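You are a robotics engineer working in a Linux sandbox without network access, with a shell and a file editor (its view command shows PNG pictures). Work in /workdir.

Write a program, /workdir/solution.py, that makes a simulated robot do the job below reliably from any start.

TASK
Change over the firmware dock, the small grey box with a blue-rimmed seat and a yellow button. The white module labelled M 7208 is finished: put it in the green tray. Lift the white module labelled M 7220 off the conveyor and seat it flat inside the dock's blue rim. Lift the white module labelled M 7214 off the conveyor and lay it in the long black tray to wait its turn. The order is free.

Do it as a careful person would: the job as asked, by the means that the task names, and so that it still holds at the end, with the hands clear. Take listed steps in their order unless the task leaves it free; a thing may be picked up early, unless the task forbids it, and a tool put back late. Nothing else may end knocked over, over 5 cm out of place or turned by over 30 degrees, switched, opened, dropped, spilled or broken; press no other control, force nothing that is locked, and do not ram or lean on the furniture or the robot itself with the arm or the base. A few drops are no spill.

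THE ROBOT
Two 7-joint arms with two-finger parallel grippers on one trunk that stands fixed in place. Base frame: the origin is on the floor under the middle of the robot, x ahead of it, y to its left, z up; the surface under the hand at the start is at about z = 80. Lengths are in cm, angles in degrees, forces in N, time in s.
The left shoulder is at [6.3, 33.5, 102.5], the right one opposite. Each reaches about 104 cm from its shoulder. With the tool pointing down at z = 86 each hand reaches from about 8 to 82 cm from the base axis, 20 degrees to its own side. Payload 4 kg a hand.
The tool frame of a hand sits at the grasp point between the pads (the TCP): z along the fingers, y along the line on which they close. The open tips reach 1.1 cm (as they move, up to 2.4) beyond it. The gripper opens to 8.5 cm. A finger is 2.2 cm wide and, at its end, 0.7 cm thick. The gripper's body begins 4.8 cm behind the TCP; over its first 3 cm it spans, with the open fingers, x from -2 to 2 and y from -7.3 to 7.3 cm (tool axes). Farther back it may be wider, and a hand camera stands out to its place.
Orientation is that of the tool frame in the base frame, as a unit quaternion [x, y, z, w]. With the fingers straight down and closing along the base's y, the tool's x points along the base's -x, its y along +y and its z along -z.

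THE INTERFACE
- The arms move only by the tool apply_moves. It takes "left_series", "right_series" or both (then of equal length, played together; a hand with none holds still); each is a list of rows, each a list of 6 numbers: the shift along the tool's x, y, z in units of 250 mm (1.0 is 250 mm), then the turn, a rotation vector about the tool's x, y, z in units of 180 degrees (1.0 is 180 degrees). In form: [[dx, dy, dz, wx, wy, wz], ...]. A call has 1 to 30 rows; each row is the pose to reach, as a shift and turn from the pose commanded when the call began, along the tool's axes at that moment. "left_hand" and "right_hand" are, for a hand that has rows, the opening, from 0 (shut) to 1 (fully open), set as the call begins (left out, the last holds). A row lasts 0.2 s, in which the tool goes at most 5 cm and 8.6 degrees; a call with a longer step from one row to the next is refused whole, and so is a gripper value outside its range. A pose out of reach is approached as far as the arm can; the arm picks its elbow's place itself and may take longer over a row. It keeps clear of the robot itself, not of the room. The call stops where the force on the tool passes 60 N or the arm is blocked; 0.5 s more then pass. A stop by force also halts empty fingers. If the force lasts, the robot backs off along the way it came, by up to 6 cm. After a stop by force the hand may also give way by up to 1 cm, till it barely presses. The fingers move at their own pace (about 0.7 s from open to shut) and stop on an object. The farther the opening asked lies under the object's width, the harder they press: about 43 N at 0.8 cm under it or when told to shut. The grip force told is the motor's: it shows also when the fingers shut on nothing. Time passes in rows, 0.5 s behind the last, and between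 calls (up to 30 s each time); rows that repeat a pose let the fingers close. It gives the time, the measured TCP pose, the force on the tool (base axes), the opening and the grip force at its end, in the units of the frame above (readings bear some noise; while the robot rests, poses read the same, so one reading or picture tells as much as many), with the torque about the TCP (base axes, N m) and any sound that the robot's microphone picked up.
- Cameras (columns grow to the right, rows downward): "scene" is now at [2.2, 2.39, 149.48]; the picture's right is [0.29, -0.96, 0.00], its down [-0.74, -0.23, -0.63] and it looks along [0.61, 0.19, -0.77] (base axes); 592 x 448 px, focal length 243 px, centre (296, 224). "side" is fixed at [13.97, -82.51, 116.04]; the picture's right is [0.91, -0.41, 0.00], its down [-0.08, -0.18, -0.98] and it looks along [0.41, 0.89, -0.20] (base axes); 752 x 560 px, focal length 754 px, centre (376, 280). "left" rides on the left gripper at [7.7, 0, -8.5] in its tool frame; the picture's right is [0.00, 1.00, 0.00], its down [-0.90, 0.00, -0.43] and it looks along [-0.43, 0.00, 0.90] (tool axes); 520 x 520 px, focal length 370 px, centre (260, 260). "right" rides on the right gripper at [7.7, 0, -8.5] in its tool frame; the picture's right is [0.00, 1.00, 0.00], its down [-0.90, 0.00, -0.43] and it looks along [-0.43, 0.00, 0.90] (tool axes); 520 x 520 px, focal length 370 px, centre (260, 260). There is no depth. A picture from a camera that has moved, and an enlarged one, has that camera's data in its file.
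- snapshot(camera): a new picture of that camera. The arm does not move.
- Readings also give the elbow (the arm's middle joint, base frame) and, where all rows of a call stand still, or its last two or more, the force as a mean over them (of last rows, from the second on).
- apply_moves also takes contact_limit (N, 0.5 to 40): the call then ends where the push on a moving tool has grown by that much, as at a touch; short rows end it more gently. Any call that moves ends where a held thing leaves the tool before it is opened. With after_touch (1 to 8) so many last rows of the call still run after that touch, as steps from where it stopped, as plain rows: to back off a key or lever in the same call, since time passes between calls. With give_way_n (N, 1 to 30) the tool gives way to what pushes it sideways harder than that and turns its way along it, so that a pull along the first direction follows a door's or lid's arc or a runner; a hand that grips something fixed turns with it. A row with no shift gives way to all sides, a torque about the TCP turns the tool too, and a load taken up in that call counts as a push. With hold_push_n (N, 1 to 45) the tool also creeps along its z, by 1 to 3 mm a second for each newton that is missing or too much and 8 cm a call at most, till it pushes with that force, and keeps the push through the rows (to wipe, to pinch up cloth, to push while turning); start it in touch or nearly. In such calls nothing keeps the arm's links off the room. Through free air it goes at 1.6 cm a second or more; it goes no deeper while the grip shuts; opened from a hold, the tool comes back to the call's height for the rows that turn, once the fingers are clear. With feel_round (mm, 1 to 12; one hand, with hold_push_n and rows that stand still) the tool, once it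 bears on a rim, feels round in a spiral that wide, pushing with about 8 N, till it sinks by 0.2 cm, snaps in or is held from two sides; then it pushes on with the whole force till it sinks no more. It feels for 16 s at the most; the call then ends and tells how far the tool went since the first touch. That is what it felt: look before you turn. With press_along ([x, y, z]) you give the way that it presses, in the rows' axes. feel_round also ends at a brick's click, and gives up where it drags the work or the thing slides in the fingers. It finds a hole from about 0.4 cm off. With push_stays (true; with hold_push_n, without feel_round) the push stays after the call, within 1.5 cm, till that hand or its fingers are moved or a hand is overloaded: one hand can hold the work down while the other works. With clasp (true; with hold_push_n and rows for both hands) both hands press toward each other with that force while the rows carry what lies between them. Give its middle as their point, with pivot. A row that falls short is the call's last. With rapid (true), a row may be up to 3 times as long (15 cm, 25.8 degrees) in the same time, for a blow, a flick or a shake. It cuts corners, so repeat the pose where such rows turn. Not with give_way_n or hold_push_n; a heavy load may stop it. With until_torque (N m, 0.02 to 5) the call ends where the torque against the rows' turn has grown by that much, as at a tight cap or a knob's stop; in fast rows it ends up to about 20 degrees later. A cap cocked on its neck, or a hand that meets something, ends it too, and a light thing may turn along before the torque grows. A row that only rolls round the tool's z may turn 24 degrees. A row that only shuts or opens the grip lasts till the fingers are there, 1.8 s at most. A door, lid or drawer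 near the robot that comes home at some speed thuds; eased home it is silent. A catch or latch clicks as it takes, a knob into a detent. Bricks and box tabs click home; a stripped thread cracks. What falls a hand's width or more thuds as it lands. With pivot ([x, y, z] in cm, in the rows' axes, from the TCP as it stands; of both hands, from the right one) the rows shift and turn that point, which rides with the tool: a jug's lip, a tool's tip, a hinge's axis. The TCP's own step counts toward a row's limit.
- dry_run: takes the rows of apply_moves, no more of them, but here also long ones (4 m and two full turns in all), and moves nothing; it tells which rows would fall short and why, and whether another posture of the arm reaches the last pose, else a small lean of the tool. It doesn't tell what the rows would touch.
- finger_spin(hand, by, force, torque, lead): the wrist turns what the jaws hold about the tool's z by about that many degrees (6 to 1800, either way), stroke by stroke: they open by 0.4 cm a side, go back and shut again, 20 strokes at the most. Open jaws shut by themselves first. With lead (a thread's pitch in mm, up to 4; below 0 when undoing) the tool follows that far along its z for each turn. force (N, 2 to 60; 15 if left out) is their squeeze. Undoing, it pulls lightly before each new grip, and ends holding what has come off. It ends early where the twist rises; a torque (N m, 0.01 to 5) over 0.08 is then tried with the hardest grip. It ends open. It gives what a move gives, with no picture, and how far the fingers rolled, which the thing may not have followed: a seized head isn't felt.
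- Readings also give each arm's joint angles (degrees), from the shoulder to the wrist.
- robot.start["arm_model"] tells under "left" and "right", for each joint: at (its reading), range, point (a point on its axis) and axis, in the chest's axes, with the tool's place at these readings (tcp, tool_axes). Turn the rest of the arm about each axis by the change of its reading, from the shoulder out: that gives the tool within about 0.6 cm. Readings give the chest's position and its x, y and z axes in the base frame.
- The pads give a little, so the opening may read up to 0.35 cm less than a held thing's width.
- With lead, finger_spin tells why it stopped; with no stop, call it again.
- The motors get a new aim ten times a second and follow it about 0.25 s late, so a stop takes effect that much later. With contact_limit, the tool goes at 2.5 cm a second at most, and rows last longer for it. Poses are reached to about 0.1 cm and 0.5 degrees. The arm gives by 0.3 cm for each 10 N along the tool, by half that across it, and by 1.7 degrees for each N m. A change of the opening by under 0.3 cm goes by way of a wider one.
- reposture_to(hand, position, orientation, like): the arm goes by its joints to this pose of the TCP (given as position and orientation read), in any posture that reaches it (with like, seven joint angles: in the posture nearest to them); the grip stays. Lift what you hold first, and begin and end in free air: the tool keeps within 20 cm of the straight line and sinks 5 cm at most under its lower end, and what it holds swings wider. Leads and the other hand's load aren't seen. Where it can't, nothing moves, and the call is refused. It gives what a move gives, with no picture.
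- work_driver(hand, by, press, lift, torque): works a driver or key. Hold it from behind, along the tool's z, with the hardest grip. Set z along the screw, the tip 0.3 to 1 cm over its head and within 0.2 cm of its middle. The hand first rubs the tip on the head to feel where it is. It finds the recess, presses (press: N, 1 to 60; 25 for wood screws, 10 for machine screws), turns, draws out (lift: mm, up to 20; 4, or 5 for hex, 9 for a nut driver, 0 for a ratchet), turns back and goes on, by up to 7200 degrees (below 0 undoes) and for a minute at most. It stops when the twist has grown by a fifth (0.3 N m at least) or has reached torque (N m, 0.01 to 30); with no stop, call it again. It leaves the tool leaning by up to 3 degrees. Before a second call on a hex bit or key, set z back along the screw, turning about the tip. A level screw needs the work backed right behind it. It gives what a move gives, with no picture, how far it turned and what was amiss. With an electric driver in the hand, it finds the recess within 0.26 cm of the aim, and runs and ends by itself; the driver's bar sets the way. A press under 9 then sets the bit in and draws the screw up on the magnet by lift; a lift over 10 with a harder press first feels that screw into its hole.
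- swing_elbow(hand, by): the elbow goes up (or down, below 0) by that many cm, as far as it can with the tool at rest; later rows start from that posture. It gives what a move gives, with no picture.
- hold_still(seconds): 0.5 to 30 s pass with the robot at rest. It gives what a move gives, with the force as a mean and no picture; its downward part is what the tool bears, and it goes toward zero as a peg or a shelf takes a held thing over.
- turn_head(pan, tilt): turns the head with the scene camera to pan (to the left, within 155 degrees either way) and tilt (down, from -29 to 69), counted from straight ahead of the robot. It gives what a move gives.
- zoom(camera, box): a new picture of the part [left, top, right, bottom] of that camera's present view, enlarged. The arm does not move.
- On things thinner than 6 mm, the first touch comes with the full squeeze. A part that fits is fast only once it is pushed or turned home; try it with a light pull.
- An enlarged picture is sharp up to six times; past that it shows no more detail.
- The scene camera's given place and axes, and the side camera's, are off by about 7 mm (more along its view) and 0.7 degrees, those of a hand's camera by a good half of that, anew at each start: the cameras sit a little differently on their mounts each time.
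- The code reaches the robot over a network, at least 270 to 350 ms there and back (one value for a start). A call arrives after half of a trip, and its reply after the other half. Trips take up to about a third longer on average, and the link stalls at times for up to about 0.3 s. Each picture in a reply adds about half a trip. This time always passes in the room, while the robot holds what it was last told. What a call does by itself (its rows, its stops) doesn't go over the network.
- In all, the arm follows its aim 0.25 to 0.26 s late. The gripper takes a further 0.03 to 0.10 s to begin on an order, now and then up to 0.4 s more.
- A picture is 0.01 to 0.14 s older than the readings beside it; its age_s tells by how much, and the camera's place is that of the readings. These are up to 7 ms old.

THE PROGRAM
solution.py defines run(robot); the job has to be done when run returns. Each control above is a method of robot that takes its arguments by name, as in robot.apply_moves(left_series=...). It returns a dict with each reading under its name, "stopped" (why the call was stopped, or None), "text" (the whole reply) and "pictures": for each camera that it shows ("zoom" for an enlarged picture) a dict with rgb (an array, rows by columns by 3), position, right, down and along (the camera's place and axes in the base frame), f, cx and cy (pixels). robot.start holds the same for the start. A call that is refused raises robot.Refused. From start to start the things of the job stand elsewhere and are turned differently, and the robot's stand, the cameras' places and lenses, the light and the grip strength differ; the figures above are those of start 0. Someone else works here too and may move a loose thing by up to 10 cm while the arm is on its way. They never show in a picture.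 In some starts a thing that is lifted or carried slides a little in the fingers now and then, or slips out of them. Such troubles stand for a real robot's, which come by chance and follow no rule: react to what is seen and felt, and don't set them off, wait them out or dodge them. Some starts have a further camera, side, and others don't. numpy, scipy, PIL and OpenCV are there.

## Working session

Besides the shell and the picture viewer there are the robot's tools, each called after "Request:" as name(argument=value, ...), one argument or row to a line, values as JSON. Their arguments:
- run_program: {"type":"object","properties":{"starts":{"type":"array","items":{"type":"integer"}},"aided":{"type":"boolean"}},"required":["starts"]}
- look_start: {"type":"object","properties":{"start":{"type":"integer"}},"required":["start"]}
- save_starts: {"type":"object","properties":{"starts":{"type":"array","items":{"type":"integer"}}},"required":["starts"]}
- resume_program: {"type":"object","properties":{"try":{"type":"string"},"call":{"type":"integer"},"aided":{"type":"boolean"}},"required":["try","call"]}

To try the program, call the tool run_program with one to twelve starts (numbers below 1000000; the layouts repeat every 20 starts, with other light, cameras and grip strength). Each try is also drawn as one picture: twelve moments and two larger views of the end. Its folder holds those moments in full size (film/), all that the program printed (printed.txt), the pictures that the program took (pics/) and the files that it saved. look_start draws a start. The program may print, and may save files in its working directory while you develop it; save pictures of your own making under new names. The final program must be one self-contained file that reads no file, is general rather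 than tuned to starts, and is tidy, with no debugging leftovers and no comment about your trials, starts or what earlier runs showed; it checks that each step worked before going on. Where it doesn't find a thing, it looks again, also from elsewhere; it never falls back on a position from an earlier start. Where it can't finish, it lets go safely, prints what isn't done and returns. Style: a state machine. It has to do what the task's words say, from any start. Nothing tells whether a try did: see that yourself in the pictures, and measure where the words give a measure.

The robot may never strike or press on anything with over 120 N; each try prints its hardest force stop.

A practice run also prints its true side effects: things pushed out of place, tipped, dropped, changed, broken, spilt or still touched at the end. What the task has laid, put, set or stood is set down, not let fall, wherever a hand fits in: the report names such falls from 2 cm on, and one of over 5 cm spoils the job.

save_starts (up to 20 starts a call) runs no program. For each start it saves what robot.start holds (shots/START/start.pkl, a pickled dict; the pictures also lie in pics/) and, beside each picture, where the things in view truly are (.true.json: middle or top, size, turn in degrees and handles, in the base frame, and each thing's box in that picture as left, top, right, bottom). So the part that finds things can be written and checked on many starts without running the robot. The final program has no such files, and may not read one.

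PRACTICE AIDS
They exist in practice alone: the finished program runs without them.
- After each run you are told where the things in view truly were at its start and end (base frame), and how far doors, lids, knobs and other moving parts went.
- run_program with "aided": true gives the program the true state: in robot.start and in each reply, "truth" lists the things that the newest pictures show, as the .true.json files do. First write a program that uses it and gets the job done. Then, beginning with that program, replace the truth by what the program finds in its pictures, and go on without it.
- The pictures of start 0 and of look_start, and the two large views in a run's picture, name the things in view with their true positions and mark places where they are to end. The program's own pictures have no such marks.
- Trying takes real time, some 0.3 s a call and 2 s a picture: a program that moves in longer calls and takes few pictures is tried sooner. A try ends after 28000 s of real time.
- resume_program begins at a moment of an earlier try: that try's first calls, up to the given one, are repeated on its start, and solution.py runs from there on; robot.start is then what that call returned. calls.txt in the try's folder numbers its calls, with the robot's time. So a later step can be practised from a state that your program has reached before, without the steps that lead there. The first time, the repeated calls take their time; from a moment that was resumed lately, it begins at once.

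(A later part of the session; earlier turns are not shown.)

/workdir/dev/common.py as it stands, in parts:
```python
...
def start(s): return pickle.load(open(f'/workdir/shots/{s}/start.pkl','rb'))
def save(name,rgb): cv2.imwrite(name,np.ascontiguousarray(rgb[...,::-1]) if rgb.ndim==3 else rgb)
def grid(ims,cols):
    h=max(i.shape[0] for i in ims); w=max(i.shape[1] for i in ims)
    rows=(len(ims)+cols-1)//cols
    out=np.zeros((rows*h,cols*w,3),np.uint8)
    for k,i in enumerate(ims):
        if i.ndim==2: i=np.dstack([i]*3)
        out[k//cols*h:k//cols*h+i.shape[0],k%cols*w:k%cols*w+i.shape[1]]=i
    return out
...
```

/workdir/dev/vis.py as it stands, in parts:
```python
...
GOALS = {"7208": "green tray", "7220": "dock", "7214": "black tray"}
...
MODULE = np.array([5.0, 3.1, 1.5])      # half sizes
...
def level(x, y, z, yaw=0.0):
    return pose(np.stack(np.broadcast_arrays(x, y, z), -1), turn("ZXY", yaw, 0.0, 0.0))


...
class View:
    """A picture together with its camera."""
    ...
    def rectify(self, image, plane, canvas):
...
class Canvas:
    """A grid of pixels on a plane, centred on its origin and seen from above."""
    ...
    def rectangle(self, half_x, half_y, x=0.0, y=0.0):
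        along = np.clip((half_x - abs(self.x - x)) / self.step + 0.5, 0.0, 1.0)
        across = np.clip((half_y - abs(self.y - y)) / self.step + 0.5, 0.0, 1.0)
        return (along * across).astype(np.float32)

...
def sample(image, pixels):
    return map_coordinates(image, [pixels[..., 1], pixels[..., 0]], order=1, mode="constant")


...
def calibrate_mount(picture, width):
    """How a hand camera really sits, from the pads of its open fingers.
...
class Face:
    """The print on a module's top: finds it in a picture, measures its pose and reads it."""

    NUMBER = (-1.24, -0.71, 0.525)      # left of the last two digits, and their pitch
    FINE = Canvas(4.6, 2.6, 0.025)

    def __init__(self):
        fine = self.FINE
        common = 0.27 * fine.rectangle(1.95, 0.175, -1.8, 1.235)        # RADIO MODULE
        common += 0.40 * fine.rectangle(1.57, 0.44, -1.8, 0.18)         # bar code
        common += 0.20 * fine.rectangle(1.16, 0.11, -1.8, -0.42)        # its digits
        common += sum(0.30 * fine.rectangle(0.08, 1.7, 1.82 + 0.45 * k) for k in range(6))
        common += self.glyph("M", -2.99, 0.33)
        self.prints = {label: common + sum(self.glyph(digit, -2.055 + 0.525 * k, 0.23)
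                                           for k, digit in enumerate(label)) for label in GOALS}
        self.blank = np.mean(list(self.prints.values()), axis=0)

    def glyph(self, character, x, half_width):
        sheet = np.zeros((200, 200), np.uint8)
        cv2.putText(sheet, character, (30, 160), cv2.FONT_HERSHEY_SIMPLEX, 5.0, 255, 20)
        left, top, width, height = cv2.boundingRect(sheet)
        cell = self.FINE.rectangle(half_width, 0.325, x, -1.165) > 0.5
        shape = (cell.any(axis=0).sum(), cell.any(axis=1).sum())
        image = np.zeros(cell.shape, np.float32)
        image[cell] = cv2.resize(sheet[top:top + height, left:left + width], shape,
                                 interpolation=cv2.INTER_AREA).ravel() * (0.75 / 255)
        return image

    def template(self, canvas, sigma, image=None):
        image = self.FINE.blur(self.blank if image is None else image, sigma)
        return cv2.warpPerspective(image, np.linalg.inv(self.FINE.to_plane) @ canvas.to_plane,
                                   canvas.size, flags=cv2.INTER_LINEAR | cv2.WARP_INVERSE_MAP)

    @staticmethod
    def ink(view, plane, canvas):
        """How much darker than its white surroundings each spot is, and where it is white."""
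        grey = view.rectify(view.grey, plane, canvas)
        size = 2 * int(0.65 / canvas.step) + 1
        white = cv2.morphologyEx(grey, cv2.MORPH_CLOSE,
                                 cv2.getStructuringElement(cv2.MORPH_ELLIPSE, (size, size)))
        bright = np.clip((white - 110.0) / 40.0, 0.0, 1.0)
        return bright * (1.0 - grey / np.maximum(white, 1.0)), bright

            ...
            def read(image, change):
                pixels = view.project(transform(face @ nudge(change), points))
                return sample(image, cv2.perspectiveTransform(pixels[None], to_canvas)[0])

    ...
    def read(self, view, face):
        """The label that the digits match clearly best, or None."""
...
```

```bash
cd /workdir; cat > dev/t_face2.py <<'E'
import sys,time; sys.path.insert(0,'dev')
import common as C, pickle
from vis import *
F=Face()
def hv(c,M): v=View(c); v.camera=v.camera@M; return v
o=pickle.load(open(f'runs/002_start0/out.pkl','rb')); M,_=calibrate_mount(C.start(0)['pictures']['left'],8.54)
cv=Canvas(6,4,0.02); ims=[]
for i,T in ((4,level(74.47,18.12,93.05,-9.2)),(5,level(89.78,-3,93.05,-6)),(3,level(74.47,18.12,93.05,-9.2))):
    v=hv(o[i],M); ims.append(v.rectify(v.rgb,T,cv).astype(np.uint8))
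ims.append((255-255*F.template(cv,0.02,F.prints['7214'])).clip(0,255).astype(np.uint8))
C.save('view/a.png',C.grid(ims,2))
E
python dev/t_face2.py
```

```text
(no output)
```

View /workdir/view/a.png

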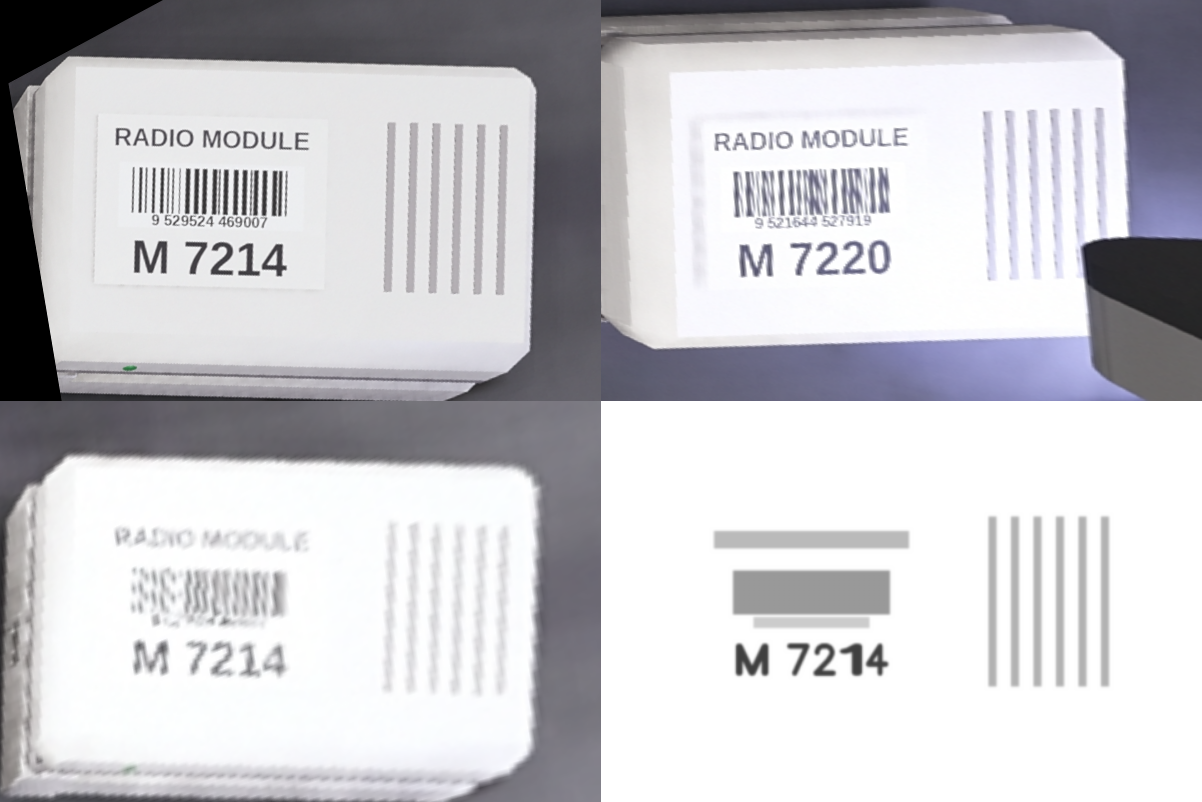

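```bash
cd /workdir; python - <<'E'
import re
s=open('src/b_vision.py').read()
s=s.replace('''    return map_coordinates(image, [pixels[..., 1], pixels[..., 0]], order=1, mode="constant")''','''    return map_coordinates(image, [pixels[..., 1], pixels[..., 0]], output=float, order=1)''')
old=s[s.index('    NUMBER = (-1.24'):s.index('    def template(')]
new='''    FINE = Canvas(4.6, 2.6, 0.025)
    STROKES = {                         # each character as one line on a grid of 0 to 9
        "M": "00 09 40 50 99 90",
        "0": "40 11 04 05 18 49 59 88 95 94 81 50 40",
        "1": "07 59 50 00 90",
        "2": "07 28 49 79 97 85 22 01 00 90",
        "4": "70 79 69 03 02 92",
        "7": "09 99 66 43 40",
        "8": "45 16 07 29 79 97 86 55 83 92 70 20 02 13 45",
    }

    def __init__(self):
        fine = self.FINE
        common = 0.27 * fine.rectangle(1.95, 0.175, -1.8, 1.235)        # RADIO MODULE
        common += 0.40 * fine.rectangle(1.57, 0.44, -1.8, 0.18)         # bar code
        common += 0.20 * fine.rectangle(1.16, 0.11, -1.8, -0.42)        # its digits
        common += sum(0.30 * fine.rectangle(0.08, 1.7, 1.8 + 0.45 * k) for k in range(6))
        common += self.glyph("M", -2.99, 0.26)
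        self.prints = {label: common + sum(self.glyph(digit, -2.06 + 0.525 * k, 0.165)
                                           for k, digit in enumerate(label)) for label in GOALS}
        self.blank = np.mean(list(self.prints.values()), axis=0)

    def glyph(self, character, x, half_width):
        line = np.array([list(point) for point in self.STROKES[character].split()], float)
        line = (line / 4.5 - 1.0) * (half_width, 0.27) + (x, -1.165)
        pixels = cv2.perspectiveTransform(line[None], np.linalg.inv(self.FINE.to_plane))
        sheet = np.zeros(self.FINE.x.shape, np.uint8)
        cv2.polylines(sheet, np.round(8 * pixels).astype(np.int32), False, 255, 4, cv2.LINE_AA, 3)
        return sheet.astype(np.float32) * (0.75 / 255)

'''
s=s.replace(old,new)
open('src/b_vision.py','w').write(s)
E
cat src/a_head.py src/b_vision.py > dev/vis.py; python dev/t_face2.py; time python dev/t_face.py
```

```text
0 1 [] 0.0 {} 0.7 dock [ 55.19 -25.38] -89.9 36.0 0.75
0 2 [(array([ 55.03, -25.41,  84.06]), -90.1, 1.9, '7208')] 0.93 {'7208': 0.91, '7220': 0.67, '7214': 0.44} 1.1 dock [ 55.1  -25.45] -89.9 36.0 1.0
0 3 [(array([ 55.11, -25.52,  83.9 ]), -90.2, 0.2, '7208')] 0.95 {'7208': 0.92, '7220': 0.66, '7214': 0.45} 0.9 dock [ 55.13 -25.53] -89.9 36.0 1.0
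0 4 [(array([ 55.12, -25.49,  84.02]), -90.3, 2.1, '7208')] 0.9 {'7208': 0.92, '7220': 0.64, '7214': 0.46} 0.9 dock [ 54.98 -25.52] -89.7 36.0 1.0
0 5 [(array([ 55.09, -25.32,  83.8 ]), -90.3, 3.0, '7208')] 0.97 {'7208': 0.92, '7220': 0.65, '7214': 0.54} 1.0 dock [ 55.05 -25.43] -90.0 36.0 1.0
0 6 [(array([ 55.01, -25.43,  84.08]), -90.4, 2.5, '7208')] 0.91 {'7208': 0.95, '7220': 0.68, '7214': 0.49} 1.1 dock [ 55.04 -25.48] -89.9 36.0 1.0
0 7 [(array([ 55.03, -25.45,  84.01]), -90.3, 3.6, '7208')] 0.87 {'7208': 0.91, '7220': 0.68, '7214': 0.47} 1.1 dock [ 55.08 -25.5 ] -90.0 36.0 1.0
0 8 [(array([ 55.14, -25.29,  83.75]), -90.6, 3.3, '7208')] 0.88 {'7208': 0.9, '7220': 0.66, '7214': 0.45} 1.2 dock [ 55.12 -25.42] -90.0 36.0 1.0
0 9 [(array([ 55.09, -25.48,  84.  ]), -90.2, 0.4, '7208')] 0.96 {'7208': 0.91, '7220': 0.64, '7214': 0.42} 1.1 dock [ 55.1  -25.48] -89.9 36.0 1.0
0 10 [(array([ 55.1 , -25.46,  84.02]), -90.2, 0.4, '7208')] 0.97 {'7208': 0.9, '7220': 0.65, '7214': 0.42} 0.9 dock [ 55.09 -25.45] -89.9 29.0 1.0
0 11 [(array([ 55.06, -25.5 ,  84.01]), -90.2, 0.6, '7208')] 0.92 {'7208': 0.89, '7220': 0.64, '7214': 0.43} 1.0 dock [ 55.06 -25.56] -89.9 36.0 0.76
0 13 [(array([ 54.97, -25.57,  83.95]), -90.0, 0.1, '7208')] 0.96 {'7208': 0.88, '7220': 0.61, '7214': 0.39} 1.0 dock [ 55.06 -25.56] -90.0 36.0 0.54
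0 18 [(array([ 55.06, -25.5 ,  84.  ]), -90.2, 1.8, '7208')] 0.94 {'7208': 0.9, '7220': 0.64, '7214': 0.41} 1.1 dock [ 55.07 -25.45] -90.0 27.0 0.96
7 1 [(array([ 54.87, -25.29,  84.01]), -90.0, 2.1, '7208')] 0.79 {'7208': 0.84, '7220': 0.68, '7214': 0.51} 1.0 dock [ 54.91 -25.3 ] -89.9 36.0 0.75
7 2 [(array([ 54.86, -25.38,  84.08]), -90.0, 2.6, '7208')] 0.9 {'7208': 0.92, '7220': 0.65, '7214': 0.42} 1.3 dock [ 54.93 -25.42] -89.8 36.0 1.0
7 3 [(array([ 54.98, -25.46,  83.93]), -90.1, 0.7, '7208')] 0.95 {'7208': 0.92, '7220': 0.65, '7214': 0.46} 1.3 dock [ 54.98 -25.45] -89.8 36.0 1.0
7 4 [(array([ 55.04, -25.47,  84.02]), -89.9, 1.0, '7208')] 0.96 {'7208': 0.94, '7220': 0.67, '7214': 0.47} 1.3 dock [ 54.96 -25.48] -89.4 36.0 0.99
7 5 [(array([ 55.  , -25.44,  84.01]), -90.2, 1.1, '7208')] 0.97 {'7208': 0.93, '7220': 0.66, '7214': 0.51} 1.3 dock [ 54.96 -25.45] -89.9 36.0 1.0
7 6 [(array([ 54.91, -25.45,  84.07]), -90.3, 1.8, '7208')] 0.94 {'7208': 0.92, '7220': 0.64, '7214': 0.49} 1.3 dock [ 54.93 -25.52] -89.9 36.0 1.0
7 7 [(array([ 54.94, -25.41,  84.07]), -90.4, 3.1, '7208')] 0.93 {'7208': 0.92, '7220': 0.66, '7214': 0.46} 1.2 dock [ 55.01 -25.46] -89.8 36.0 1.0
7 8 [(array([ 54.99, -25.26,  83.8 ]), -90.2, 2.7, '7208')] 0.86 {'7208': 0.91, '7220': 0.66, '7214': 0.46} 1.2 dock [ 54.99 -25.39] -89.9 36.0 1.0
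7 9 [(array([ 54.97, -25.43,  84.03]), -90.2, 0.7, '7208')] 0.97 {'7208': 0.9, '7220': 0.64, '7214': 0.42} 1.1 dock [ 54.98 -25.41] -89.9 36.0 1.0
7 10 [(array([ 54.96, -25.42,  84.02]), -90.2, 1.0, '7208')] 0.97 {'7208': 0.9, '7220': 0.65, '7214': 0.42} 0.9 dock [ 54.98 -27.52] -89.9 25.0 0.74
7 11 [(array([ 55.02, -25.51,  83.94]), -90.0, 0.2, '7208')] 0.96 {'7208': 0.88, '7220': 0.61, '7214': 0.38} 1.0 dock [ 55.01 -25.54] -89.9 36.0 0.81
7 13 [(array([ 55.07, -25.5 ,  83.94]), -90.0, 0.2, '7208')] 0.95 {'7208': 0.87, '7220': 0.6, '7214': 0.38} 1.1 dock [ 55.   -25.53] -90.0 36.0 0.53
7 18 [(array([ 54.97, -25.37,  84.  ]), -90.2, 1.3, '7208')] 0.95 {'7208': 0.9, '7220': 0.63, '7214': 0.42} 1.0 dock [ 54.99 -25.4 ] -90.0 24.5 1.0
3 [(array([74.54, 18.09, 91.38]), -11.1, 0.8, '7214')] 0.3 {'7208': 0.55, '7220': 0.67, '7214': 0.93}
4 [(array([74.51, 18.08, 91.4 ]), -11.0, 0.7, '7214'), (array([70.46, 18.47, 92.33]), 172.8, 7.2, None)] 0.0 {'7208': 0.4, '7220': 0.31, '7214': 0.34}
5 [(array([90.07, -2.94, 91.27]), -2.3, 2.4, '7220')] 0.0 {'7208': 0.57, '7220': 0.88, '7214': 0.46}
6 [] 0.2 {'7208': 0.57, '7220': 0.88, '7214': 0.46} 3.5409061908721924
7 [(array([73.88, 18.09, 91.44]), -10.2, 0.6, '7214'), (array([89.13, -2.69, 91.48]), -3.8, 0.2, '7220')] 0.25 {'7208': 0.53, '7220': 0.74, '7214': 0.36} 3.047935962677002
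8 [(array([89.23, -2.72, 91.44]), -4.3, 0.6, '7220')] 0.0 {'7208': 0.63, '7220': 0.94, '7214': 0.57} 2.6576013565063477
real	0m53.717s
user	1m4.115s
sys	0m1.558s
```

View /workdir/view/a.png

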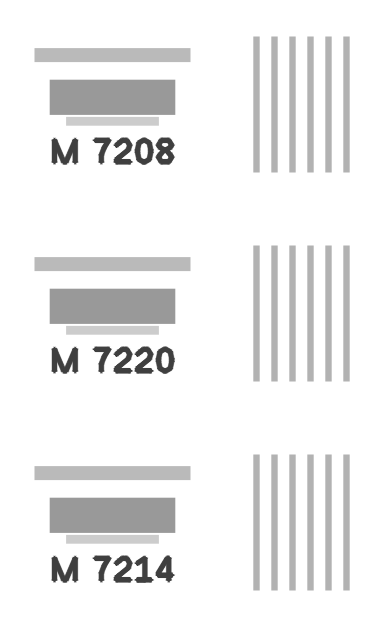

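```bash
cd /workdir; python - <<'E'
import sys; sys.path.insert(0,'dev')
import common as C, numpy as np
d=C.start(0)
print([k for k in d])
m=d['arm_model']
for s in ('left','right'):
    print(s, m[s] if not isinstance(m[s],dict) else {k:v for k,v in m[s].items()})
for s in range(20):
    d=C.start(s); print(s,d['left_position'],d['right_position'],d['left_joint angles'][6],d['right_joint angles'][6],d['left_grip_width'],d['head pan, tilt'],list(d['pictures']))
E
grep -ih -E "short|reach|dry" runs/*/printed.txt | cut -c1-700 | head -20; cat solution.py | head -80
```

```text
['stopped', 'text', 'time_s', 'left_position', 'left_orientation', 'left_contact_force', 'left_moment', 'left_grip_width', 'left_grip_force', 'left_joint angles', 'left_elbow', 'right_position', 'right_orientation', 'right_contact_force', 'right_moment', 'right_grip_width', 'right_grip_force', 'right_joint angles', 'right_elbow', 'chest position', 'chest axes', 'head pan, tilt', 'pictures', 'arm_model']
left {'at': [29.31, 5.02, -3.84, 71.91, 0.35, 103.07, 146.96], 'range': [[-175.0, 175.0], [-126.0, 126.0], [-175.0, 175.0], [2.0, 145.0], [-175.0, 175.0], [-117.0, 117.0], [-175.0, 175.0]], 'point': [[6.0, 33.0, -12.84], [6.26, 33.47, 0.0], [8.18, 33.12, 20.96], [9.44, 31.69, 41.92], [26.11, 20.08, 46.64], [34.74, 14.43, 49.03], [34.74, 14.42, 32.29]], 'axis': [[0.0, 0.0, -1.0], [0.4896, 0.872, 0.0], [0.0763, -0.0429, 0.9962], [0.5466, 0.8373, -0.0059], [0.8164, -0.5314, 0.2262], [0.5455, 0.8381, 0.0001], [0.0001, 0.0001, -1.0]], 'slides': [False, False, False, False, False, False, False], 'tcp': [34.74, 14.42, 18.08], 'tool_axes': [[-1.0, 0.0003, -0.0001], [0.0003, 1.0, 0.0001], [0.0001, 0.0001, -1.0]]}
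right {'at': [35.74, 8.4, -0.49, 73.27, 0.07, 98.33, 143.77], 'range': [[-175.0, 175.0], [-126.0, 126.0], [-175.0, 175.0], [2.0, 145.0], [-175.0, 175.0], [-117.0, 117.0], [-175.0, 175.0]], 'point': [[6.0, -33.0, -12.84], [6.31, -33.44, 0.0], [9.18, -32.16, 20.81], [11.3, -29.85, 41.63], [27.56, -17.15, 44.65], [36.01, -10.95, 46.18], [36.0, -10.93, 29.43]], 'axis': [[0.0, 0.0, 1.0], [-0.584, 0.8117, 0.0], [-0.1185, -0.0853, -0.9893], [-0.5909, 0.8067, 0.0013], [-0.7983, -0.5846, -0.1449], [-0.5908, 0.8068, 0.0], [0.0, 0.0, 1.0]], 'slides': [False, False, False, False, False, False, False], 'tcp': [36.0, -10.93, 15.23], 'tool_axes': [[-1.0, 0.0003, 0.0], [0.0003, 1.0, 0.0], [0.0, 0.0, -1.0]]}
0 [34.74, 14.41, 120.56] [35.99, -10.94, 117.74] 147.0 143.8 8.54 [17.0, 50.6] ['scene', 'right', 'left', 'side']
1 [43.68, 14.29, 108.58] [40.43, -21.92, 115.64] 140.8 147.0 8.53 [-8.8, 51.2] ['scene', 'right', 'left', 'side']
2 [39.48, 23.58, 118.61] [45.03, -9.32, 110.9] 151.6 142.2 8.51 [19.1, 49.8] ['scene', 'right', 'left', 'side']
3 [44.53, 11.4, 108.62] [37.89, -26.08, 116.94] 142.5 144.8 8.53 [-6.4, 52.0] ['scene', 'right', 'left', 'side']
4 [41.73, 19.33, 111.24] [43.33, -15.37, 112.05] 141.6 146.2 8.55 [8.0, 51.5] ['scene', 'right', 'left', 'side']
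5 [33.02, 18.01, 118.36] [42.6, -17.3, 115.06] 151.3 149.4 8.52 [16.9, 47.9] ['scene', 'right', 'left', 'side']
6 [43.83, 13.88, 108.58] [42.28, -18.08, 114.17] 144.6 149.9 8.52 [-1.0, 49.2] ['scene', 'right', 'left', 'side']
7 [39.84, 22.94, 112.46] [43.43, -15.13, 111.44] 157.8 144.2 8.53 [11.6, 47.0] ['scene', 'right', 'left', 'side']
8 [30.09, 22.57, 121.61] [36.87, -7.51, 116.86] 151.7 140.6 8.5 [19.2, 51.5] ['scene', 'right', 'left', 'side']
9 [43.1, 15.99, 113.55] [34.09, -15.86, 119.28] 147.8 148.8 8.51 [-8.3, 56.3] ['scene', 'right', 'left', 'side']
10 [32.72, 18.55, 118.69] [37.0, -6.82, 118.07] 151.9 139.8 8.54 [12.5, 46.5] ['scene', 'right', 'left', 'side']
11 [41.08, 20.67, 113.87] [42.51, -17.51, 113.79] 157.9 150.4 8.5 [14.0, 56.8] ['scene', 'right', 'left', 'side']
12 [35.04, 13.65, 115.65] [32.43, -19.07, 121.18] 144.1 152.2 8.55 [-0.2, 54.9] ['scene', 'right', 'left', 'side']
13 [33.03, 18.02, 118.05] [34.42, -15.22, 120.9] 151.3 148.1 8.51 [10.1, 49.5] ['scene', 'right', 'left', 'side']
14 [36.13, 10.48, 118.93] [34.37, -15.29, 119.63] 143.9 148.2 8.54 [6.3, 55.0] ['scene', 'right', 'left', 'side']
15 [39.0, 24.33, 112.32] [37.23, -5.42, 114.35] 163.1 145.0 8.54 [12.2, 45.1] ['scene', 'right', 'left', 'side']
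16 [41.18, 20.46, 114.27] [41.35, -20.16, 114.72] 156.0 148.2 8.52 [4.9, 48.6] ['scene', 'right', 'left', 'side']
17 [32.55, 18.84, 121.12] [36.02, -10.85, 117.91] 152.1 143.2 8.52 [12.8, 47.5] ['scene', 'right', 'left', 'side']
18 [39.95, 22.8, 112.47] [43.98, -13.43, 108.62] 156.1 143.3 8.52 [15.2, 53.3] ['scene', 'right', 'left', 'side']
19 [33.62, 16.91, 117.91] [41.39, -19.99, 110.83] 149.8 137.9 8.54 [-4.6, 58.0] ['scene', 'right', 'left', 'side']
right hand out of reach, approached as far as the arm can: row 10 (row 10: joint 6, 7 at its end (1 is at the shoulder); short by 0.6 cm and 8.0 degrees)
left hand would fall short: row 1, 2 (row 1: joint 4 at its end (1 is at the shoulder); short by 5.7 cm and 0.0 degrees; no clear posture reaches the last pose from here)
right [ 35. -40.  90.] 0 45 -> [41.67, -35.05, 92.2] [30.4 44.9 -0.2] [-43.1, 13.8, -5.8, 145.1, -89.0, 39.6, 149.5] [1.1, -0.2, -1.2] None ['right hand out of reach, approached as far as the arm can: row 9 (row 9: joint 4 at its end (1 is at the shoulder); short by 0.9 cm and 3.0 degrees)', "right joints allow a turn about the tool's z of: [320.0, -20.0]"]
right [ 35. -40.  82.] 0 45 -> [41.5, -35.36, 91.62] [28.8 45.2 -0.1] [-89.5, 32.9, -70.0, 145.1, -118.7, 7.7, 176.6] [-0.8, 0.3, -0.8] None ['right hand out of reach, approached as far as the arm can: row 3 (row 3: joint 4, 7 at its end (1 is at the shoulder); short by 0.5 cm and 1.0 degrees)', "right joints allow a turn about the tool's z of: [360.0, -20.0]"]
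right [ 35. -40.  82.] 0 45 -> [41.53, -35.68, 91.44] [28.4 44.6  0.1] [-89.2, 32.7, -69.4, 144.8, -118.4, 7.4, 176.0] [-0.8, -0.3, -0.3] None ['right hand out of reach, approached as far as the arm can: row 2 (row 2: joint 4, 7 at its end (1 is at the shoulder); short by 0.5 cm and 1.0 degrees)', "right joints allow a turn about the tool's z of: [360.0, -20.0]"]
right [ 30. -40.  90.] 0 45 -> [41.46, -35.81, 91.43] [27.8 44.7  0.5] [-89.8, 33.1, -69.8, 144.9, -118.3, 7.2, 175.6] [-0.4, -0.9, -0.6] None ['right hand out of reach, approached as far as the arm can: row 1 (row 1: joint 4, 7 at its end (1 is at the shoulder); short by 2.4 cm and 5.0 degrees)', "right joints allow a turn about the tool's z of: [360.0, -20.0]"]
right [ 55.  -31.5  96.5] 90 20 -> [48.53, -33.54, 94.08] [60.6 31.8  0.2] [-43.0, 103.3, -148.9, 112.1, -97.1, -117.5, 175.6] [-0.4, -0.4, -0.2] None ['right hand out of reach, approached as far as the arm can: row 6 (row 6: joint 6, 7 at its end (1 is at the shoulder); short by 1.1 cm and 5.0 degrees)', "right joints allow a turn about the tool's z of: [360.0, 0.0]"]
right [ 35. -40.  90.] 0 45 -> [41.19, -35.59, 92.1] [27.9 44.8  0. ] [-93.7, 36.7, -78.0, 145.1, -1.1, -3.0, 57.2] [0.6, 0.0, -1.0] None ['right hand out of reach, approached as far as the arm can: row 10 (row 10: joint 4 at its end (1 is at the shoulder); short by 2.1 cm and 7.0 degrees)', "right joints allow a turn about the tool's z of: [310.0, -200.0]"]
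right [ 35. -40.  82.] 0 45 -> [41.21, -35.87, 91.87] [27.3 44.5  0.6] [-93.1, 35.7, -75.8, 144.8, 32.4, -3.0, 23.6] [0.1, 0.0, -0.5] None ['right hand out of reach, approached as far as the arm can: row 2 (row 2: joint 4 at its end (1 is at the shoulder); short by 0.5 cm and 1.0 degrees)', "right joints allow a turn about the tool's z of: [310.0, -200.0]"]
right [ 35. -40.  82.] 0 45 -> [41.15, -36.07, 91.65] [26.8 44.5  0.5] [-92.4, 34.6, -73.7, 145.1, 45.3, -4.6, 10.9] [0.0, 0.2, -0.7] None ['right hand out of reach, approached as far as the arm can: row 2 (row 2: joint 4 at its end (1 is at the shoulder); short by 0.5 cm and 1.0 degrees)', "right joints allow a turn about the tool's z of: [310.0, -200.0]"]
right [ 30. -40.  90.] 0 45 -> [41.13, -36.17, 91.67] [26.3 44.5  0.5] [-92.5, 34.2, -73.5, 145.3, 45.0, -5.1, 10.8] [-0.4, 0.3, 0.2] None ['right hand out of reach, approached as far as the arm can: row 1 (row 1: joint 4 at its end (1 is at the shoulder); short by 2.9 cm and 6.0 degrees)', "right joints allow a turn about the tool's z of: [310.0, -200.0]"]
import numpy as np, pickle, time
from scipy.spatial.transform import Rotation as Rot
SH={'left':np.array([6.3,33.5,102.5]),'right':np.array([6.3,-33.5,102.5])}
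FLIP=np.diag([1.,-1,-1])
def wrap(a): return (a+180)%360-180
def att(psi,th=0,ph=0): return Rot.from_euler('ZXY',[psi,ph,-th],degrees=True).as_matrix()@FLIP
def angles(R):
    a=Rot.from_matrix(R@FLIP).as_euler('ZXY',degrees=True); return a[0],-a[2],a[1]
def proj(c,p):
    d=np.array(p)-c['position']; z=d@c['along']; return c['cx']+c['f']*(d@c['right'])/z, c['cy']+c['f']*(d@c['down'])/z
class P:
    def __init__(s,robot): s.robot=robot; s.r=robot.start; s.out=[]
    def pose(s,h): return np.array(s.r[h+'_position']), Rot.from_quat(s.r[h+'_orientation']).as_matrix()
    def az(s,h,p,R):
        w=p-30.95*R[:,2]-SH[h]; return np.degrees(np.arctan2(w[1],w[0]))
    def go(s,h,p,psi,th=0,ph=0,step=4.,**k):
        p=np.array(p,float); p0,R0=s.pose(h); a0=np.array(angles(R0))
        r0=s.az(h,p0,R0); r1=s.az(h,p,att(psi,th,ph))
        j7=s.r[h+'_joint angles'][6]*(1 if h=='right' else -1)
        h0=j7+wrap(a0[0]-r0-j7); h1=wrap(psi-r1)
        d=wrap(psi-a0[0])
        if abs(d)>45: d=h1-h0+r1-r0
        da=np.array([d,th-a0[1],ph-a0[2]])
        n=int(max(np.linalg.norm(p-p0)/step,np.linalg.norm(da)/7))+1
        W=[(p0+(p-p0)*t,att(*(a0+da*t))) for t in np.arange(1,n+1)/n]
        for i in range(0,n,24):
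            rows=[list(np.r_[R0.T@(q-p0)/25,Rot.from_matrix(R0.T@R).as_rotvec()/np.pi]) for q,R in W[i:i+24]]
            s.r=s.robot.apply_moves(**{h+'_series':rows},**k); p0,R0=W[min(i+23,n-1)]
            ex=[l for l in s.r['text'].split('\n') if not l.startswith(('left_','right_','chest','head','time'))]
            print(h,p,psi,th,'->',s.r[h+'_position'],np.round(angles(s.pose(h)[1]),1),s.r[h+'_joint angles'],s.r[h+'_contact_force'],s.r['stopped'],ex)
            if s.r['stopped']: break
    def grip(s,h,w):
        s.r=s.robot.apply_moves(**{h+'_series':[[0]*6],h+'_hand':w/8.5}); print('grip',w,s.r['time_s'],s.r[h+'_grip_width'],s.r[h+'_grip_force'],s.r[h+'_contact_force'],s.r[h+'_position'])
    def keep(s,tag,c,q):
        c=dict(c); c['tag']=tag; c['read']={k:v for k,v in s.r.items() if k not in('pictures','text','truth','arm_model')}; c['truth']=q.get('truth'); s.out.append(c); return c
    def snap(s,cam,tag):
        q=s.robot.snapshot(camera=cam); return s.keep(cam+':'+tag,q['pictures'][cam],q)
    def zoom(s,cam,c,p,size,tag):
        u,v=proj(c,p); H,Wd=c['rgb'].shape[:2]; a=size*Wd/H
        u=np.clip(u,a,Wd-a); v=np.clip(v,size,H-size)
        q=s.robot.zoom(camera=cam,box=[int(u-a),int(v-size),int(u+a),int(v+size)]); return s.keep(cam+':zoom:'+tag,q['pictures']['zoom'],q)
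    def save(s): pickle.dump(s.out,open('out.pkl','wb'))
def run(robot):
    s=P(robot); T=robot.start['truth']
    T=T['things'] if isinstance(T,dict) else T
    D=np.array([t['top'] for t in T if t['name']=='firmware dock seat'][0])
    side=robot.start['pictures']['side']
    s.go('left',[25,55,118],-150)
    s.snap('left','fingers')
    s.go('right',[35,-30,112],150)
    s.snap('right','fingers')
    for psi,th,hgt in [(170,0,12),(90,0,12),(0,0,12),(-90,0,12),(-90,25,12),(0,30,12),(90,45,10),(90,20,6)]:
        R=att(psi,th); cam=R@np.array([-0.43,0,0.9]); 
        c=D+[0,0,2]-cam*(hgt+11); p=c-R@np.array([7.7,0,-8.5])+R[:,0]*-2
        if psi==170 or hgt<12: s.go('right',p+[0,0,5],psi,th)
        s.go('right',p,psi,th)
        c=s.snap('right','dock')
    s.zoom('right',c,D+[0,0,3],140,'face')
    s.go('right',D+[0,0,10],90,0)
    s.go('right',D+[0,0,3.2],90,0,step=1.5)
    s.snap('right','open'); s.zoom('side',side,D+[0,0,10],130,'open')
    s.grip('right',0)
    s.snap('right','held'); s.zoom('side',side,D+[0,0,4],60,'held')
    s.go('right',D+[0,0,14],90,0,step=1.5)
    print(robot.hold_still(seconds=1)['text'])
    s.snap('right','held'); s.zoom('side',side,D+[0,0,22],170,'held')
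    s.go('right',D+[0,0,14],0,0)
    s.zoom('side',side,D+[0,0,22],170,'held')
    s.go('right',D+[0,0,14],90,0)
    s.go('right',D+[0,1.5,6],90,0)
    s.go('right',D+[0,1.5,2.5],90,0,step=.3,contact_limit=5)
    print(s.r['text'])
    s.go('right',D+[0,0,6],90,0)
    s.go('right',D+[0,0,2.5],90,0,step=.3,contact_limit=5)
    s.grip('right',7.6)
    s.go('right',D+[0,0,10],90,0)
    s.grip('right',8.5)
    s.go('right',D+[0,-8,11],90,45)
    s.go('right',D+[0,0,3.5],90,45,step=1.5)
    s.snap('right','open45'); s.zoom('side',side,D+[0,-5,8],130,'open45')
```

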